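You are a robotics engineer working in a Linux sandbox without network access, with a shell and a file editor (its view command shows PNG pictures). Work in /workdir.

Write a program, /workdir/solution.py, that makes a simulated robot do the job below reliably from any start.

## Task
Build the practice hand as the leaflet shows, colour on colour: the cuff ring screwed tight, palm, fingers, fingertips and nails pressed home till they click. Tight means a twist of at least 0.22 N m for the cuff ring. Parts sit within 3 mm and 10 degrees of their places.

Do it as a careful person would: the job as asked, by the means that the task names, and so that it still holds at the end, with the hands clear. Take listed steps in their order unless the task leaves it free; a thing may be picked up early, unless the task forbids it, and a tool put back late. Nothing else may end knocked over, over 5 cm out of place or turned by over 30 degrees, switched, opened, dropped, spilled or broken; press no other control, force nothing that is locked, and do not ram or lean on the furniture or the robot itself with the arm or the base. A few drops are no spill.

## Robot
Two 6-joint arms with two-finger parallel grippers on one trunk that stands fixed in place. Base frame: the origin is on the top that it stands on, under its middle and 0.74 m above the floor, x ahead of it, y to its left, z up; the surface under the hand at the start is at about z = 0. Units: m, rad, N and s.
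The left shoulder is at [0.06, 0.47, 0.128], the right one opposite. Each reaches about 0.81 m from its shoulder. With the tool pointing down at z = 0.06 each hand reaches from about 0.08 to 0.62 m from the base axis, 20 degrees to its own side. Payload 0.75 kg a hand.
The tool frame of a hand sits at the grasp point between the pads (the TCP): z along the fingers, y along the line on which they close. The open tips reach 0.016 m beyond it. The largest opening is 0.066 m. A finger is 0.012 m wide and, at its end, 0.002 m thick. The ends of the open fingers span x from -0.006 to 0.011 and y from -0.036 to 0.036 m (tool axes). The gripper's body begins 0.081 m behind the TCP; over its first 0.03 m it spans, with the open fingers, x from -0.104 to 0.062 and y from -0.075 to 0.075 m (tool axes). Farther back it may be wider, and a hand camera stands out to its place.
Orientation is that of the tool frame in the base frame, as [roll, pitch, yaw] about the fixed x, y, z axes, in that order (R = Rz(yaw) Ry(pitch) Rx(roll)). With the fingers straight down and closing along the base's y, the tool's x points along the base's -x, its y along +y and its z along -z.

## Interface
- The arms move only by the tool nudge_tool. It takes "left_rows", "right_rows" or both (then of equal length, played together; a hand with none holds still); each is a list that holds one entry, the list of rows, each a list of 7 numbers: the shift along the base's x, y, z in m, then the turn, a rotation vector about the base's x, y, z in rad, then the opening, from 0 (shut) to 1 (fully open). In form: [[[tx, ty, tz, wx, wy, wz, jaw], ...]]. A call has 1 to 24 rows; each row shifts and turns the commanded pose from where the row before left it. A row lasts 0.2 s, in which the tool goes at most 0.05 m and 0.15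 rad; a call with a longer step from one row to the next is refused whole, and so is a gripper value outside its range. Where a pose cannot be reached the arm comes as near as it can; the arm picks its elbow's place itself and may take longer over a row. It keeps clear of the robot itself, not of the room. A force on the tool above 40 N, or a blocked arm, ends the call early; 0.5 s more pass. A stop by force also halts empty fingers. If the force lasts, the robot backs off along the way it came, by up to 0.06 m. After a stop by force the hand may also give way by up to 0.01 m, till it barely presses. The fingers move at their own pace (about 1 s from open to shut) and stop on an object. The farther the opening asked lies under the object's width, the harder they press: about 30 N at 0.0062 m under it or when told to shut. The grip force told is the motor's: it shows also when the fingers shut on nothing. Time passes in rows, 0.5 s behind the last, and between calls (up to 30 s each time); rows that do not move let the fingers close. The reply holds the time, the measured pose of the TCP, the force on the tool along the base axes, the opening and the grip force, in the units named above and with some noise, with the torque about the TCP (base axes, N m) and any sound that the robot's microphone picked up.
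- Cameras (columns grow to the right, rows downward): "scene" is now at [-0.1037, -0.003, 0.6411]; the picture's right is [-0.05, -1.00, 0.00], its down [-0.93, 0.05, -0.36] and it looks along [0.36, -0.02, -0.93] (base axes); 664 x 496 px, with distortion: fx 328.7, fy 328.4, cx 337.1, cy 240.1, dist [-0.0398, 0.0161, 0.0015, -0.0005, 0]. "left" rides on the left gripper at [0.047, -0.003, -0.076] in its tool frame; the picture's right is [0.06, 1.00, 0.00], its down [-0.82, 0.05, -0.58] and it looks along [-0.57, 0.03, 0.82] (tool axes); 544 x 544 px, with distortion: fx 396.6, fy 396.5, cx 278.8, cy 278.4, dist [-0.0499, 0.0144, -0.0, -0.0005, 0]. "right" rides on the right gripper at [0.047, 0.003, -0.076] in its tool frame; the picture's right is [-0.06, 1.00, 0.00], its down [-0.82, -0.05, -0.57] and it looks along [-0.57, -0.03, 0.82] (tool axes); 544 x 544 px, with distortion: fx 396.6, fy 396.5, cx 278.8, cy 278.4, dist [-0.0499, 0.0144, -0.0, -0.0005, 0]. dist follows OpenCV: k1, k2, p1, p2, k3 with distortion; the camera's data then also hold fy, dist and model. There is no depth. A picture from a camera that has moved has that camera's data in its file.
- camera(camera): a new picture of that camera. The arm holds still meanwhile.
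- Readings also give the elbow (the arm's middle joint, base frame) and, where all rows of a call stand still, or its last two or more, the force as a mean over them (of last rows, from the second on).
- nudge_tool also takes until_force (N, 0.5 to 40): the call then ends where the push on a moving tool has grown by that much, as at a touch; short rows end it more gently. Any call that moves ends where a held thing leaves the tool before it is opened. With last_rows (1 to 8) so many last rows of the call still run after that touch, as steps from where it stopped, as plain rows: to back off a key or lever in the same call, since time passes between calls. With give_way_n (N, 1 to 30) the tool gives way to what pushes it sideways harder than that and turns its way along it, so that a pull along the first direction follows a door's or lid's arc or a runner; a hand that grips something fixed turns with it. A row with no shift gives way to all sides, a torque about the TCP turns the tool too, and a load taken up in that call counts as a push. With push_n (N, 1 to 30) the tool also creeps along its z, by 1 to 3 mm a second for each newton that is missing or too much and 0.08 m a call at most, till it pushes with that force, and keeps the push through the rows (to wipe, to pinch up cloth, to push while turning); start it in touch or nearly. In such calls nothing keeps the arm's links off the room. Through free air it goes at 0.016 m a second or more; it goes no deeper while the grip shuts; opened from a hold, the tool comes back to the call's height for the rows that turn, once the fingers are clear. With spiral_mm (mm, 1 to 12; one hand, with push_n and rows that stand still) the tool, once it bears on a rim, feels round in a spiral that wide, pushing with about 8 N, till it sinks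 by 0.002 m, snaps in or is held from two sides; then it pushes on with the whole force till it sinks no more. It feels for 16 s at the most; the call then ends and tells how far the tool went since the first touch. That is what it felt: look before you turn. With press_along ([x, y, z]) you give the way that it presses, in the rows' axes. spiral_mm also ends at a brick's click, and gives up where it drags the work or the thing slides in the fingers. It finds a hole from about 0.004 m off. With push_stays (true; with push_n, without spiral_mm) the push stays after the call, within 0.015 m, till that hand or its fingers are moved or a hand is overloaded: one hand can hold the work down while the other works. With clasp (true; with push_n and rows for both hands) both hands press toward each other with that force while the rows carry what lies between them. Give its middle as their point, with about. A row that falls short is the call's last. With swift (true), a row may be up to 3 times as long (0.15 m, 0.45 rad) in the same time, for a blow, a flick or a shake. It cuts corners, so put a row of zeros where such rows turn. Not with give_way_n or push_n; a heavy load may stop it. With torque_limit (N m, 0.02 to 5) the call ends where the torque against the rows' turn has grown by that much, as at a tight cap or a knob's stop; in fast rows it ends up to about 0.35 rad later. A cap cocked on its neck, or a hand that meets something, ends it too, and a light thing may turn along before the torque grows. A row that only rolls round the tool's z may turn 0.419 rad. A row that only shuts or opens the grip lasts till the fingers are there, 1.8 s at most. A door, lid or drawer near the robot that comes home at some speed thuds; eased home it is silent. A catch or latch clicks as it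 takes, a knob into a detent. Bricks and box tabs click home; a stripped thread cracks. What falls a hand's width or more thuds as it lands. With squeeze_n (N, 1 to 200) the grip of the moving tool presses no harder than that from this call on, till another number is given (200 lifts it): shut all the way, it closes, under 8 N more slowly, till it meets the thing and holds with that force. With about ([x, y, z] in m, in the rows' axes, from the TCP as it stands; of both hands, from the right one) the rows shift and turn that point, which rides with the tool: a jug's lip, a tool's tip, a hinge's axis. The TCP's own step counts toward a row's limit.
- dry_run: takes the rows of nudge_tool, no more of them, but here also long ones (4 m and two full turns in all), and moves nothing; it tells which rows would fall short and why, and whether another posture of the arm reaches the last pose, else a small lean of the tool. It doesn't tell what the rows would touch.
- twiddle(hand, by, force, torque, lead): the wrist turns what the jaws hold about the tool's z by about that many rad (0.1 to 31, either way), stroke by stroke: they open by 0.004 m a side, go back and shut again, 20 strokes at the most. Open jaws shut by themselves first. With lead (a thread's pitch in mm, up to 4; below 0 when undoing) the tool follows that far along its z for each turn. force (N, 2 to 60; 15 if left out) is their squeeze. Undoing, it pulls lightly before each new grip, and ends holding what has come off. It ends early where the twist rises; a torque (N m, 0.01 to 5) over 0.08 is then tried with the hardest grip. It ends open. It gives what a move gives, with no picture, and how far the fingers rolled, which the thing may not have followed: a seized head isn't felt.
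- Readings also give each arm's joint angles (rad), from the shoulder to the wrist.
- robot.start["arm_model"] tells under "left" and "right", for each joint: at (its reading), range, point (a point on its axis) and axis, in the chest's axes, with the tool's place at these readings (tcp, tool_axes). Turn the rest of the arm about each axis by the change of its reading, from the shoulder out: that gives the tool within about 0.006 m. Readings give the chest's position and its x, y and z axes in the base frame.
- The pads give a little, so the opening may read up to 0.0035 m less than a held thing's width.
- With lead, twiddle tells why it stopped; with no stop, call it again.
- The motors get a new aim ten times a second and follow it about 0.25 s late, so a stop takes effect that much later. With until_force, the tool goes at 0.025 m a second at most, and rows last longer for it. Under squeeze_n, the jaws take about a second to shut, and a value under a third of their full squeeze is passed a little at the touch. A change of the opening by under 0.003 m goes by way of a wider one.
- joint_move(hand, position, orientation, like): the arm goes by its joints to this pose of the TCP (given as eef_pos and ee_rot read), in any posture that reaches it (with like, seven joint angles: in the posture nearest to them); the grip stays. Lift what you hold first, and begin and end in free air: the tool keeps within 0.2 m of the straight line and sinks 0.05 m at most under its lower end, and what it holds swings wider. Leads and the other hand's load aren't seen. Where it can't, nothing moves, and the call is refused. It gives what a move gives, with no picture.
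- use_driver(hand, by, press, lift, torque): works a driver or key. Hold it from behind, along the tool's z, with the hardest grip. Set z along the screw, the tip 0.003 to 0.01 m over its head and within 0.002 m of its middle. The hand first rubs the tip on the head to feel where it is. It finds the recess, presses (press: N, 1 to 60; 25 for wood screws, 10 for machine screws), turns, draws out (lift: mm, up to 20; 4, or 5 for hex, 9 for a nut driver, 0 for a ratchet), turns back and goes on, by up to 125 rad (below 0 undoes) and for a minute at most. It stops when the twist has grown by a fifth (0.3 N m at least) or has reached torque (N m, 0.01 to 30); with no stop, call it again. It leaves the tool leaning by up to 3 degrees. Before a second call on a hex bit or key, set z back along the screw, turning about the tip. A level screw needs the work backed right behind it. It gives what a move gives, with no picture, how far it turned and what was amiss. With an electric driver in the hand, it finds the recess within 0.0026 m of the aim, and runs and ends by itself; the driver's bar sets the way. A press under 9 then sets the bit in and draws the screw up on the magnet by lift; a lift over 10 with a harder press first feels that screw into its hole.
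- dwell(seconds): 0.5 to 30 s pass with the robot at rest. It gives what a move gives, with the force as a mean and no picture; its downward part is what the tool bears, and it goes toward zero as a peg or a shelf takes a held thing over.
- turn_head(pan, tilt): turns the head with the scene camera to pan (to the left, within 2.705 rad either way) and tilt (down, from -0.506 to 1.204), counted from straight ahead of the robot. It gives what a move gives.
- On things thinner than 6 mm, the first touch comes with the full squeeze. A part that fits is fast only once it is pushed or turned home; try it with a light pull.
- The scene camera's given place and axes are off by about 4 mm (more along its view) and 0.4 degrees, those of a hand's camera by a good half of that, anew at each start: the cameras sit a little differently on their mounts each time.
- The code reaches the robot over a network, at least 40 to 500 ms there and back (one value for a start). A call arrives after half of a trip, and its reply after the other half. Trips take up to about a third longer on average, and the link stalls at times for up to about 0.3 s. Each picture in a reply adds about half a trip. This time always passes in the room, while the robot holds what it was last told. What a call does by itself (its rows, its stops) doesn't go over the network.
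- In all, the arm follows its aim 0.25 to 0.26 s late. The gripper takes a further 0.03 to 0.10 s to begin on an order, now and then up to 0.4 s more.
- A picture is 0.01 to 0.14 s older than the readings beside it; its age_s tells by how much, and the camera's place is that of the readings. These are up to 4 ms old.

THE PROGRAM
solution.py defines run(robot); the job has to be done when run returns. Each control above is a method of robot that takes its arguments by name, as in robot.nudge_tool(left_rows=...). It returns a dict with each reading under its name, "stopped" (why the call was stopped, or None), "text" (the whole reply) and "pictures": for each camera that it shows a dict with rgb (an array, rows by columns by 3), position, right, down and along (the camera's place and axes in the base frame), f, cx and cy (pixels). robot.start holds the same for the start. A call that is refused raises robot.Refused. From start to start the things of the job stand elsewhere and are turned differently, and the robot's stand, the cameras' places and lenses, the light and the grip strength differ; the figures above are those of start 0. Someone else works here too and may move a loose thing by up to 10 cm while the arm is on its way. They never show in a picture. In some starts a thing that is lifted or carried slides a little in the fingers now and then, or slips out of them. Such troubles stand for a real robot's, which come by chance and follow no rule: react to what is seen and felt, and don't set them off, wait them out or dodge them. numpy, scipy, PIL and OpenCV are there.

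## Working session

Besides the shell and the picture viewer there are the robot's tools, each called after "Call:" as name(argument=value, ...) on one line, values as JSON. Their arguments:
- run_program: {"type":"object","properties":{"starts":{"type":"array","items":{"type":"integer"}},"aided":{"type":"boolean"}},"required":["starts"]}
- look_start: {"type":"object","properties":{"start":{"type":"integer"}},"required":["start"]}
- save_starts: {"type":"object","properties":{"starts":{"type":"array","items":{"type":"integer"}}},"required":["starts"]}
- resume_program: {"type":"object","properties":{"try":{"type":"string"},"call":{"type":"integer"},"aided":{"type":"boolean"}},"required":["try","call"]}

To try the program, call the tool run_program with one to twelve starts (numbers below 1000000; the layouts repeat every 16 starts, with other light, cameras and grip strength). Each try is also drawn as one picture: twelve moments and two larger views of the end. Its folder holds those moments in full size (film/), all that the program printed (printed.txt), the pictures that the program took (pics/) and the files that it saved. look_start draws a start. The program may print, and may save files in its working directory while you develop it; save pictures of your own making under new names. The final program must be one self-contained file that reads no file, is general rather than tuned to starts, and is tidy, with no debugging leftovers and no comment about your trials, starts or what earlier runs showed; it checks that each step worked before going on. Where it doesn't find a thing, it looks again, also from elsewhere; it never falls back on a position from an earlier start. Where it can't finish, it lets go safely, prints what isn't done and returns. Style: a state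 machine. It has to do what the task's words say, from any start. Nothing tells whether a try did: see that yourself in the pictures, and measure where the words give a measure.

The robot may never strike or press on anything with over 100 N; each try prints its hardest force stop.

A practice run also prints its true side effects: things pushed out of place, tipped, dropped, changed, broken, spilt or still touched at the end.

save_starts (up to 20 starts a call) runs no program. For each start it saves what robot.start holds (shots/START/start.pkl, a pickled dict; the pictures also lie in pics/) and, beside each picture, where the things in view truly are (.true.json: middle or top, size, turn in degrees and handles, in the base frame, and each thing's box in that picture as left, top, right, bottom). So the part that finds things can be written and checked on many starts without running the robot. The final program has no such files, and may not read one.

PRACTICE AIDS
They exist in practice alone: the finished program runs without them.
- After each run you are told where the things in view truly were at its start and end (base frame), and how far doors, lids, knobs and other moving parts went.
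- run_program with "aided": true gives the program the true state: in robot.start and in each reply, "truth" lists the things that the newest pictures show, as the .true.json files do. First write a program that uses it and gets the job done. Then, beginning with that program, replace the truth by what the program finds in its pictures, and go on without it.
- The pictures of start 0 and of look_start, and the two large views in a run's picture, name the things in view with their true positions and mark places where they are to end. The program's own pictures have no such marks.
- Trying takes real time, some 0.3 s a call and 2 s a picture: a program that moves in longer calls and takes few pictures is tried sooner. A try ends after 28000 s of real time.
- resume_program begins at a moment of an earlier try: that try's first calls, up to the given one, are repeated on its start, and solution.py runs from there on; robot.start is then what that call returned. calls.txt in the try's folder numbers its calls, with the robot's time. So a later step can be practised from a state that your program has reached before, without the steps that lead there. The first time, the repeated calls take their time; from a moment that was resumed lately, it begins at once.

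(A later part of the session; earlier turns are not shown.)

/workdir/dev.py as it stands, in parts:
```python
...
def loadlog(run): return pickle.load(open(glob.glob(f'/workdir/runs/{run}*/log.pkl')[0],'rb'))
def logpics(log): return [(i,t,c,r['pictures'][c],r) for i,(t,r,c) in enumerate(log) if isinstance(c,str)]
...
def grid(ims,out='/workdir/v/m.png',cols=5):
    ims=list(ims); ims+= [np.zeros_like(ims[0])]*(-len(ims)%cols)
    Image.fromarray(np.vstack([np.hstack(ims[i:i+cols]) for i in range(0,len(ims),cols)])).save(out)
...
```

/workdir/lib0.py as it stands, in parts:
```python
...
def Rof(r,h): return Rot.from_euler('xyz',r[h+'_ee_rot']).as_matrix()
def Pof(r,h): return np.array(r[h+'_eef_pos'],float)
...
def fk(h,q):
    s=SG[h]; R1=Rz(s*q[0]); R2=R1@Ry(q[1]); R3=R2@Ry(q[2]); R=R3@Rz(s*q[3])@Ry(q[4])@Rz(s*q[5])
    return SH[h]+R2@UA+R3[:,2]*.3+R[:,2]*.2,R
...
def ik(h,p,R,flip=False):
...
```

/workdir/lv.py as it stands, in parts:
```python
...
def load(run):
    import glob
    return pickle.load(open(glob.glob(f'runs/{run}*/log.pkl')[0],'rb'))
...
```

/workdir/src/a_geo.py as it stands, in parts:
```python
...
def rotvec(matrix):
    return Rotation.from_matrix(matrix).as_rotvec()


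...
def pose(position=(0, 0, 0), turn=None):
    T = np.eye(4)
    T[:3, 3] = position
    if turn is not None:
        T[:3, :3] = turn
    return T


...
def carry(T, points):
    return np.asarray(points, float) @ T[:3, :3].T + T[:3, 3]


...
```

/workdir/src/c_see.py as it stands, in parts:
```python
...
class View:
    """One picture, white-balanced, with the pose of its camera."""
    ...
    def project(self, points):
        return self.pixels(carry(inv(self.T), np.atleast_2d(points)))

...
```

Call:
run_program(starts=[8])

```text
start 8: the program crashed; ended at 48 s after 31 calls; force stops 0; side effects: none; picture: runs/010_start8/film.png
truly, at the start (base frame, m): practice hand base middle [0.211, 0.017, 0.019], turned 8.0 degrees; wrist piece middle [0.059, 0.199, 0.025], turned -80.0 degrees; cuff ring middle [0.075, -0.132, 0.008], turned -136.0 degrees; palm piece middle [0.331, -0.139, 0.055], turned -2.0 degrees; red-banded finger middle [0.119, 0.254, 0.019], turned -90.0 degrees; red-banded fingertip middle [0.189, 0.464, 0.018], turned 10.0 degrees; red nail tip middle [0.236, -0.224, 0.03], turned -57.0 degrees; yellow-banded finger middle [0.318, 0.435, 0.025], turned 70.0 degrees; yellow-banded fingertip middle [0.162, 0.347, 0.02], turned -74.0 degrees; green-banded finger middle [0.353, 0.049, 0.027], turned 158.0 degrees; green-banded fingertip middle [0.263, 0.289, 0.032], turned -130.0 degrees; blue-banded finger middle [0.257, 0.126, 0.026], turned 134.0 degrees; blue-banded fingertip middle [0.098, 0.026, 0.021], turned 69.0 degrees; purple-banded finger middle [0.339, 0.185, 0.02], turned -165.0 degrees; purple-banded fingertip middle [0.249, 0.376, 0.028], turned -143.0 degrees; finger board middle [0.247, 0.285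, 0.009], turned -90.0 degrees
truly, at the end (base frame, m): practice hand base middle [0.211, 0.017, 0.019], turned 8.0 degrees; wrist piece middle [0.059, 0.199, 0.025], turned -80.0 degrees; cuff ring middle [0.075, -0.132, 0.008], turned -136.0 degrees; palm piece middle [0.331, -0.139, 0.055], turned -2.0 degrees; red-banded finger middle [0.119, 0.254, 0.019], turned -90.0 degrees; red-banded fingertip middle [0.189, 0.464, 0.018], turned 10.0 degrees; red nail tip middle [0.236, -0.224, 0.03], turned -57.0 degrees; yellow-banded finger middle [0.318, 0.435, 0.025], turned 70.0 degrees; yellow-banded fingertip middle [0.162, 0.347, 0.02], turned -74.0 degrees; yellow nail tip middle [0.289, -0.304, 0.03], turned -57.0 degrees; green-banded fingertip middle [0.263, 0.289, 0.032], turned -130.0 degrees; green nail tip middle [0.209, -0.184, 0.03], turned -57.0 degrees; blue-banded finger middle [0.257, 0.126, 0.026], turned 134.0 degrees; blue-banded fingertip middle [0.098, 0.026, 0.021], turned 69.0 degrees; purple-banded finger middle [0.339, 0.185, 0.02], turned -165.0 degrees; purple-banded fingertip middle [0.249, 0.376, 0.028], turned -143.0 degrees
3      t 30.3 q-q0 [0.47 1.74 0.84 0.43 1.2  0.24] e [ 0.17  1.44  0.54  0.13  0.9  -0.06] dp [ -5.9   3.2 -22.4] F [0.2, -0.3, -1.9]
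0        t 31.1 q-q0 [ 0.05  1.6   0.14  0.34  1.47 -0.33] e [ 0.05  1.6   0.14  0.34  1.47 -0.33] dp [ -1.9   2.3 -16.9] F [0.0, -0.3, -2.1]
-0.3     t 31.8 q-q0 [-0.3   1.13  0.03  0.33  0.73 -0.83] e [ 0.    1.43  0.33  0.63  1.03 -0.53] dp [  1.4   0.9 -11. ] F [0.5, -1.3, -2.4]
-0.6     t 32.6 q-q0 [-0.32  0.97 -0.51 -0.65  0.72 -0.74] e [ 0.28  1.57  0.09 -0.05  1.32 -0.14] dp [ 4.6 -0.2 -5.9] F [-0.3, -0.6, -2.8]
-0.9     t 33.5 q-q0 [-0.57  0.76 -1.07 -1.18  0.68 -0.72] e [ 0.33  1.66 -0.17 -0.28  1.58  0.18] dp [ 8.5 -1.2 -0.1] F [0.5, -1.4, -3.7]
-1.2     t 34.3 q-q0 [-0.92  0.35 -1.14 -1.16  0.34 -1.36] e [ 0.28  1.55  0.06  0.04  1.54 -0.16] dp [11.5 -1.1  4.5] F [0.7, -0.8, -2.1]
0        t 35.2 q-q0 [-0.62  0.35 -0.58 -0.09  0.86 -0.84] e [-0.62  0.35 -0.58 -0.09  0.86 -0.84] dp [ 5.3  1.1 -0.4] F [0.0, 0.9, 1.2]
before   t 37.3 q-q0 [-0.18  1.55 -0.01  0.11  1.5  -0.39] e [-0.18  1.55 -0.01  0.11  1.5  -0.39] dp [  0.7   2.4 -15.5] F [-1.3, -1.2, -2.5]
shake1   t 40.5 q-q0 [-0.14  0.98 -0.64  0.03  1.09 -0.51] e [-0.14  0.98 -0.64  0.03  1.09 -0.51] dp [ 1.2 -0.3 -5.7] F [-0.4, -2.5, 0.8]
before   t 42.6 q-q0 [-0.3   0.27 -1.04 -0.11  1.28 -0.8 ] e [-0.3   0.27 -1.04 -0.11  1.28 -0.8 ] dp [2.8 0.3 2.7] F [0.8, -0.7, 1.8]
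shake1   t 45.8 q-q0 [ 0.04  0.85 -0.41 -0.23  1.11 -0.1 ] e [ 0.04  0.85 -0.41 -0.23  1.11 -0.1 ] dp [ 0.2  0.6 -6.2] F [-0.6, -0.5, -0.7]
before   t 47.8 q-q0 [-0.06  1.4   0.2   0.45  1.61 -0.34] e [-0.06  1.4   0.2   0.45  1.61 -0.34] dp [ -1.5   3.3 -15.9] F [0.0, -1.2, -2.5]
Traceback (most recent call last):
  File "solution.py", line 27, in run
    b.play(h,rows); rep('shake%g'%amp)
    ~~~~~~^^^^^^^^
  File "/workdir/lib0.py", line 42, in play
    s.r=s.robot.nudge_tool(**{h+'_rows':[[list(map(float,r)) for r in rows[i:i+24]]]},**kw)
        ~~~~~~~~~~~~~~~~~~^^^^^^^^^^^^^^^^^^^^^^^^^^^^^^^^^^^^^^^^^^^^^^^^^^^^^^^^^^^^^^^^^
Refused: row 2 steps farther than a row can; nothing moved
```

```bash
cd /workdir; head -40 runs/010_start8/printed.txt | cut -c1-260
```

```text
clock: 0.0
left_eef_pos: [0.3221, 0.3357, 0.2351]
left_ee_rot: [3.133, -0.016, 3.138]
left_wrist_force: [-0.7, -0.4, -0.4]
left_torque: [-0.01, -0.06, 0.0]
left_grip_width: 0.066
left_gripper_force: 0.0
left_joint angles: [0.473, -0.202, 0.0, 1.77, 0.0, 1.592, 0.469]
left_elbow: [0.0579, 0.471, 0.4339]
right_eef_pos: [0.3943, -0.4694, 0.2018]
right_ee_rot: [-3.142, -0.019, 3.142]
right_wrist_force: [-0.4, -0.4, 0.4]
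right_torque: [0.04, -0.04, 0.0]
right_grip_width: 0.066
right_gripper_force: 0.0
right_joint angles: [0.002, -0.065, 0.0, 1.735, 0.0, 1.492, 0.002]
right_elbow: [0.1, -0.47, 0.431]
chest position: [0.0, 0.0, 0.128]
chest axes: [[1.0, 0.0, 0.0], [0.0, 1.0, 0.0], [0.0, 0.0, 1.0]]
head pan, tilt: [0.093, 1.201]
[ 1.36  0.06  1.62 -0.    0.91  0.  ]
arrive   t 4.6 q-q0 [-0.16  0.13  0.17 -0.02  1.7   0.2 ] e [-0.16  0.13  0.17 -0.02  1.7   0.2 ] dp [ 0.2  5.7 -5.3] F [-1.4, 5.7, -2.4]
dwell0.5 t 5.7 q-q0 [-0.15  0.28  0.09 -0.15  1.52  0.23] e [-0.15  0.28  0.09 -0.15  1.52  0.23] dp [ 0.7  4.7 -5.7] F [-0.6, 5.9, -1.6]
dwell1   t 7.3 q-q0 [-0.14  0.3   0.03 -0.15  1.5   0.24] e [-0.14  0.3   0.03 -0.15  1.5   0.24] dp [ 0.7  4.4 -5.4] F [-0.8, 6.0, -2.4]
dwell2   t 9.8 q-q0 [-0.13  0.38 -0.15 -0.16  1.6   0.26] e [-0.13  0.38 -0.15 -0.16  1.6   0.26] dp [ 0.7  3.9 -5. ] F [-0.8, 4.9, -0.7]
dwell4   t 14.4 q-q0 [-0.19  0.45 -0.27  0.02  1.54 -0.  ] e [-0.19  0.45 -0.27  0.02  1.54 -0.  ] dp [ 0.9  3.2 -4.6] F [0.0, 4.8, -1.2]
dwell8   t 23.0 q-q0 [-0.15  0.46 -0.35 -0.01  1.49  0.05] e [-0.15  0.46 -0.35 -0.01  1.49  0.05] dp [ 0.7  2.7 -4.1] F [-0.3, 2.8, 0.2]
0.3      t 23.9 q-q0 [-0.05  0.47 -0.34  0.09  1.36 -0.01] e [-0.35  0.17 -0.64 -0.21  1.06 -0.31] dp [-0.3  2.1 -4. ] F [0.2, 1.1, 0.6]
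0.6      t 24.7 q-q0 [ 0.17  0.94 -0.35  0.42  1.93  0.23] e [-0.43  0.34 -0.95 -0.18  1.33 -0.37] dp [-3.2  2.5 -8.8] F [-0.4, 0.9, 1.0]
0.9      t 25.5 q-q0 [0.6  1.05 0.25 0.47 1.9  0.68] e [-0.3   0.15 -0.65 -0.43  1.   -0.22] dp [ -7.2   3.7 -13.8] F [0.9, -0.8, 2.6]
1.2      t 26.3 q-q0 [0.98 1.3  0.85 0.82 1.89 1.28] e [-0.22  0.1  -0.35 -0.38  0.69  0.08] dp [-11.7   4.8 -19.9] F [1.1, -1.2, 2.4]
1.5      t 27.1 q-q0 [1.04 1.66 1.02 1.43 2.08 1.24] e [-0.46  0.16 -0.48 -0.07  0.58 -0.26] dp [-14.    5.2 -24.3] F [0.5, -0.7, 2.1]
1.2      t 27.9 q-q0 [1.11 1.84 0.98 1.07 2.46 1.28] e [-0.09  0.64 -0.22 -0.13  1.26  0.08] dp [-13.8   6.1 -26.2] F [-0.7, 1.9, 0.2]
0.9      t 28.7 q-q0 [1.04 1.82 0.99 1.06 2.08 1.06] e [0.14 0.92 0.09 0.16 1.18 0.16] dp [-12.9   5.1 -25.5] F [-1.4, 2.8, -2.3]
0.6      t 29.5 q-q0 [0.81 1.82 0.92 0.72 1.66 0.63] e [0.21 1.22 0.32 0.12 1.06 0.03] dp [ -9.8   4.1 -24.3] F [-1.6, 1.8, -3.0]
0.3      t 30.3 q-q0 [0.47 1.74 0.84 0.43 1.2  0.24] e [ 0.17  1.44  0.54  0.13  0.9  -0.06] dp [ -5.9   3.2 -22.4] F [0.2, -0.3, -1.9]
0        t 31.1 q-q0 [ 0.05  1.6   0.14  0.34  1.47 -0.33] e [ 0.05  1.6   0.14  0.34  1.47 -0.33] dp [ -1.9   2.3 -16.9] F [0.0, -0.3, -2.1]
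-0.3     t 31.8 q-q0 [-0.3   1.13  0.03  0.33  0.73 -0.83] e [ 0.    1.43  0.33  0.63  1.03 -0.53] dp [  1.4   0.9 -11. ] F [0.5, -1.3, -2.4]
-0.6     t 32.6 q-q0 [-0.32  0.97 -0.51 -0.65  0.72 -0.74] e [ 0.28  1.57  0.09 -0.05  1.32 -0.14] dp [ 4.6 -0.2 -5.9] F [-0.3, -0.6, -2.8]
-0.9     t 33.5 q-q0 [-0.57  0.76 -1.07 -1.18  0.68 -0.72] e [ 0.33  1.66 -0.17 -0.28  1.58  0.18] dp [ 8.5 -1.2 -0.1] F [0.5, -1.4, -3.7]
```

```bash
cd /workdir
cat > t3.py <<'E'
from dev import *
L=loadlog('008'); P=[x for x in logpics(L) if 16<=x[0]<=24]
def toolT(r,h): return pose(r[h+'_eef_pos'],Rotation.from_euler('xyz',r[h+'_ee_rot']).as_matrix())
ims=[]
for i,t,c,p,r in P:
    v=View(p); T=toolT(r,'right'); im=np.clip(200*(np.maximum(v.rgb,0)/200)**0.6,0,255).astype(np.uint8).copy()
    for X,col in (([[0,0,0],[.05,0,0]],(255,0,0)),([[0,0,0],[0,.05,0]],(0,255,0)),([[0,0,.016],[0,0,-.2]],(0,0,255)),([[.062,0,-.081],[-.104,0,-.081]],(255,255,0)),([[0,.075,-.081],[0,-.075,-.081]],(255,255,0))):
        uv=v.project(carry(T,X)).astype(int); cv2.line(im,tuple(uv[0]),tuple(uv[1]),col,1)
    cv2.circle(im,tuple(v.project(carry(T,[.047,0,-.076]))[0].astype(int)),4,(255,0,255))
    ims.append(cv2.resize(im[::-1,::-1],(480,480))); print(i,c)
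grid(ims[:4],cols=4)
E
python3 t3.py; ls runs/00[567]_start8/film | head -40
```

```text
16 left
18 left
20 left
22 left
24 left
runs/005_start8/film:
00_0s.png
01_0s.png
02_0s.png
03_5s.png
04_5s.png
05_5s.png
06_5s.png
07_5s.png
08_5s.png
09_5s.png
10_5s.png
11_5s.png

runs/006_start8/film:
00_0s.png
01_0s.png
02_0s.png
03_5s.png
04_5s.png
05_5s.png
06_5s.png
07_5s.png
08_5s.png
09_9s.png
10_9s.png
11_9s.png

runs/007_start8/film:
00_0s.png
01_0s.png
02_5s.png
03_5s.png
04_11s.png
05_11s.png
06_18s.png
07_18s.png
08_23s.png
09_23s.png
10_27s.png
```

View /workdir/v/m.png

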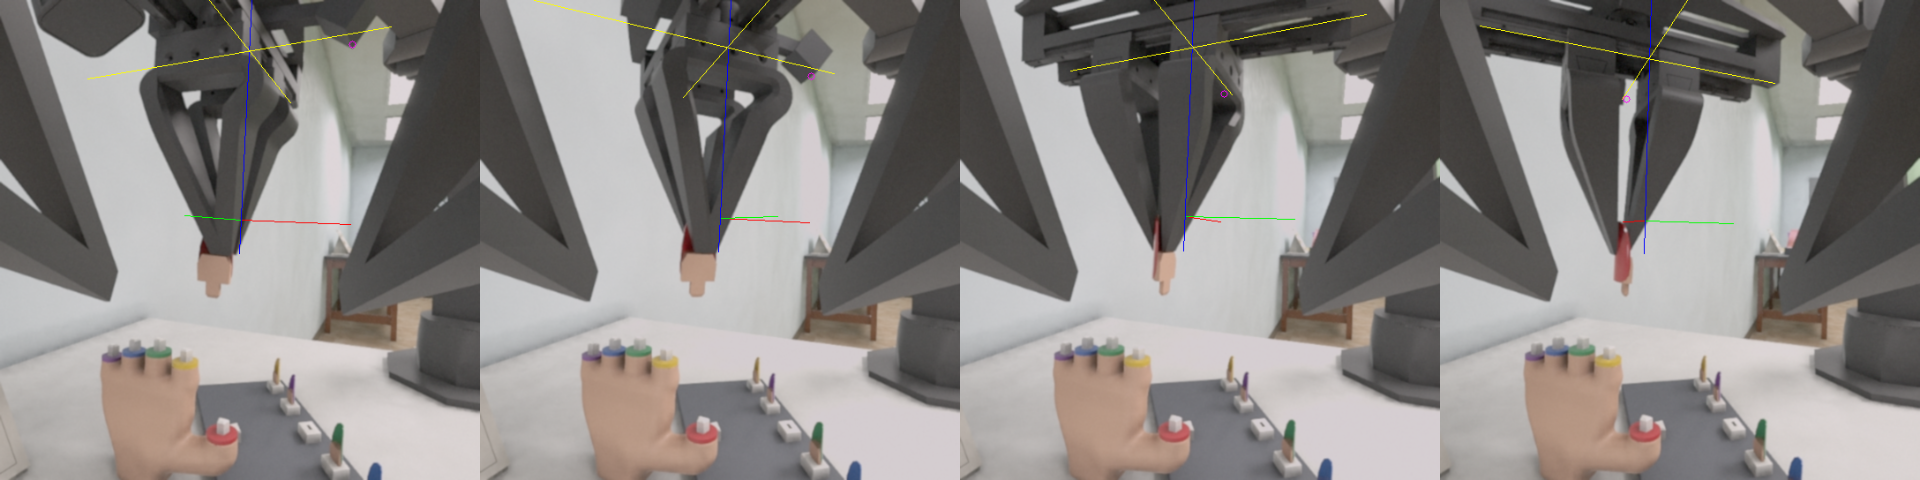

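View /workdir/runs/007_start8/film.png

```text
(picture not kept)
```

```bash
cd /workdir; cat > an4.py <<'E'
from dev import *
import lib0
for k in (0,2,5,12):
    s=pickle.load(open(f'shots/{k}/start.pkl','rb'))
    m=s['arm_model']['left']; 
    if k==0: print(s.keys()); print({a:(b if a!='joints' else b[:2]) for a,b in m.items()})
    print(k,[np.round(j['point'],4).tolist() for j in m['joints'][:2]],s['chest position'],s['left_eef_pos'],s['right_eef_pos'],s['left_ee_rot'],s['head pan, tilt'])
def jac(h,q):
    p,R=lib0.fk(h,q); J=[]
    for i in range(6):
        d=np.zeros(6); d[i]=1e-5; p2,R2=lib0.fk(h,q+d); J.append(np.r_[p2-p,rotvec(R2@R.T)]/1e-5)
    return np.array(J).T
for run in ('009_start8','009_start0','007'):
  for h in ('left','right'):
    L=loadlog(run); E=[];TAU=[];Q=[]; R0=lib0.Rof(L[0][1],h)
    for t,r,c in L:
        if isinstance(c,tuple) and c[0]==h and not r['stopped']:
            q=lib0.ik(h,lib0.Pof(r,h),lib0.Rof(r,h)); qc=lib0.ik(h,c[1],c[2]@R0.T@lib0.DOWN)
            if qc is None or q is None or abs(q-qc).max()>.08: continue
            E.append(q-qc); Q.append(q); TAU.append(jac(h,q).T@np.r_[r[h+'_wrist_force'],r[h+'_torque']])
    if len(E)<12: continue
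    E=np.array(E); TAU=np.array(TAU); Q=np.array(Q)
    print(run,h,len(E))
    for i in range(6):
        A=np.c_[TAU[:,i],np.ones(len(E)),np.sin(Q[:,1]+.2),np.sin(Q[:,1]+Q[:,2]),np.sin(Q[:,1]+Q[:,2]+Q[:,4]),np.sin(Q[:,0]),np.cos(Q[:,0])]
        x=np.linalg.lstsq(A,E[:,i],rcond=None)[0]; print('  j',i+1,'K %.1f'%(1/x[0]),'tau p10,p90',np.percentile(TAU[:,i],[10,90]),'res deg %.2f'%np.degrees(np.std(A@x-E[:,i])))
E
python3 an4.py
```

```text
dict_keys(['stopped', 'text', 'clock', 'left_eef_pos', 'left_ee_rot', 'left_wrist_force', 'left_torque', 'left_grip_width', 'left_gripper_force', 'left_joint angles', 'left_elbow', 'right_eef_pos', 'right_ee_rot', 'right_wrist_force', 'right_torque', 'right_grip_width', 'right_gripper_force', 'right_joint angles', 'right_elbow', 'chest position', 'chest axes', 'head pan, tilt', 'pictures', 'arm_model'])
{'at': [0.6243, -0.2515, 0.0, 1.57586, 0.00087, 1.83644, 0.62116], 'range': [[-3.05433, 3.05433], [-1.81514, 1.22173], [0.0, 0.0], [0.03491, 3.10669], [-3.05433, 3.05433], [-1.8326, 2.19911], [-3.05433, 3.05433]], 'point': [[0.06, 0.47, -0.048], [0.06, 0.47, 0.0], [0.06, 0.47, 0.0], [0.0462, 0.4799, 0.3054], [0.2036, 0.3665, 0.3542], [0.2823, 0.3099, 0.3786], [0.2806, 0.311, 0.2739]], 'axis': [[0.0, 0.0, -1.0], [0.5845, 0.8114, 0.0], [0.0, 0.0, 0.0], [0.5845, 0.8114, 0.0], [-0.7869, 0.5669, -0.2439], [0.5847, 0.8113, -0.0008], [0.0161, -0.0107, 0.9998]], 'slides': [False, False, False, False, False, False, False], 'tcp': [0.2791, 0.312, 0.1789], 'tool_axes': [[-0.9999, 0.0025, 0.0154], [0.0027, 0.9999, 0.0106], [-0.0153, 0.0107, -0.9998]]}Traceback (most recent call last):
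  File "/workdir/an4.py", line 7, in <module>
    print(k,[np.round(j['point'],4).tolist() for j in m['joints'][:2]],s['chest position'],s['left_eef_pos'],s['right_eef_pos'],s['left_ee_rot'],s['head pan, tilt'])
                                                      ~^^^^^^^^^^
KeyError: 'joints'
```

```bash
cd /workdir; sed -i "s/\[np.round(j\['point'\],4).tolist() for j in m\['joints'\]\[:2\]\]/m['point'][1]/; /if k==0/d" an4.py; python3 an4.py
```

```text
0 [0.06, 0.47, 0.0] [0.0001, -0.0, 0.1281] [0.2792, 0.3119, 0.3069] [0.2864, 0.0089, 0.2109] [3.131, -0.016, 3.138] [-0.054, 1.201]
2 [0.06, 0.47, 0.0] [-0.0001, -0.0001, 0.128] [0.3477, 0.0571, 0.2109] [0.3131, -0.2777, 0.335] [3.123, -0.014, 3.135] [0.295, 1.148]
5 [0.06, 0.47, 0.0] [0.0, -0.0001, 0.128] [0.3403, 0.4254, 0.2755] [0.3946, -0.4699, 0.2022] [3.135, -0.014, 3.141] [0.072, 1.133]
12 [0.06, 0.47, 0.0] [0.0, -0.0, 0.1281] [0.3495, 0.0444, 0.2109] [0.2824, -0.2139, 0.2987] [3.122, -0.014, 3.133] [-0.108, 1.089]
009_start8 left 155
  j 1 K 204.6 tau p10,p90 [-0.4013  0.264 ] res deg 0.21
  j 2 K 117.6 tau p10,p90 [-0.8549  1.1197] res deg 0.45
  j 3 K 172.9 tau p10,p90 [-1.4812  1.7714] res deg 0.41
  j 4 K -164.1 tau p10,p90 [-0.2421  0.2397] res deg 0.29
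  j 5 K -839.8 tau p10,p90 [-0.8727  0.993 ] res deg 0.29
  j 6 K 10.7 tau p10,p90 [-0.0755  0.08  ] res deg 0.41
009_start8 right 34
  j 1 K 120.7 tau p10,p90 [-0.4099  0.255 ] res deg 0.22
  j 2 K 5421.9 tau p10,p90 [-1.1284  1.2577] res deg 0.54
  j 3 K 236.3 tau p10,p90 [-2.0569  2.5123] res deg 0.45
  j 4 K -55.4 tau p10,p90 [-0.2273  0.1463] res deg 0.30
  j 5 K -1041.5 tau p10,p90 [-1.5296  2.0958] res deg 0.26
  j 6 K 8.3 tau p10,p90 [-0.055   0.0606] res deg 0.37
009_start0 left 75
  j 1 K 972.4 tau p10,p90 [-0.3834  0.2705] res deg 0.17
  j 2 K 92.8 tau p10,p90 [-0.8124  0.9489] res deg 0.44
  j 3 K 150.3 tau p10,p90 [-1.6188  1.6329] res deg 0.29
  j 4 K -156.6 tau p10,p90 [-0.2257  0.2163] res deg 0.27
  j 5 K -395.3 tau p10,p90 [-0.8353  0.9144] res deg 0.30
  j 6 K 9.5 tau p10,p90 [-0.0665  0.0716] res deg 0.37
009_start0 right 47
  j 1 K 150.5 tau p10,p90 [-0.3982  0.1643] res deg 0.21
  j 2 K 182.6 tau p10,p90 [-0.7244  0.7422] res deg 0.36
  j 3 K 187.2 tau p10,p90 [-1.3121  1.4267] res deg 0.29
  j 4 K -48.7 tau p10,p90 [-0.2528  0.238 ] res deg 0.49
  j 5 K -1128.6 tau p10,p90 [-0.7708  0.724 ] res deg 0.26
  j 6 K 9.6 tau p10,p90 [-0.0802  0.089 ] res deg 0.56
```

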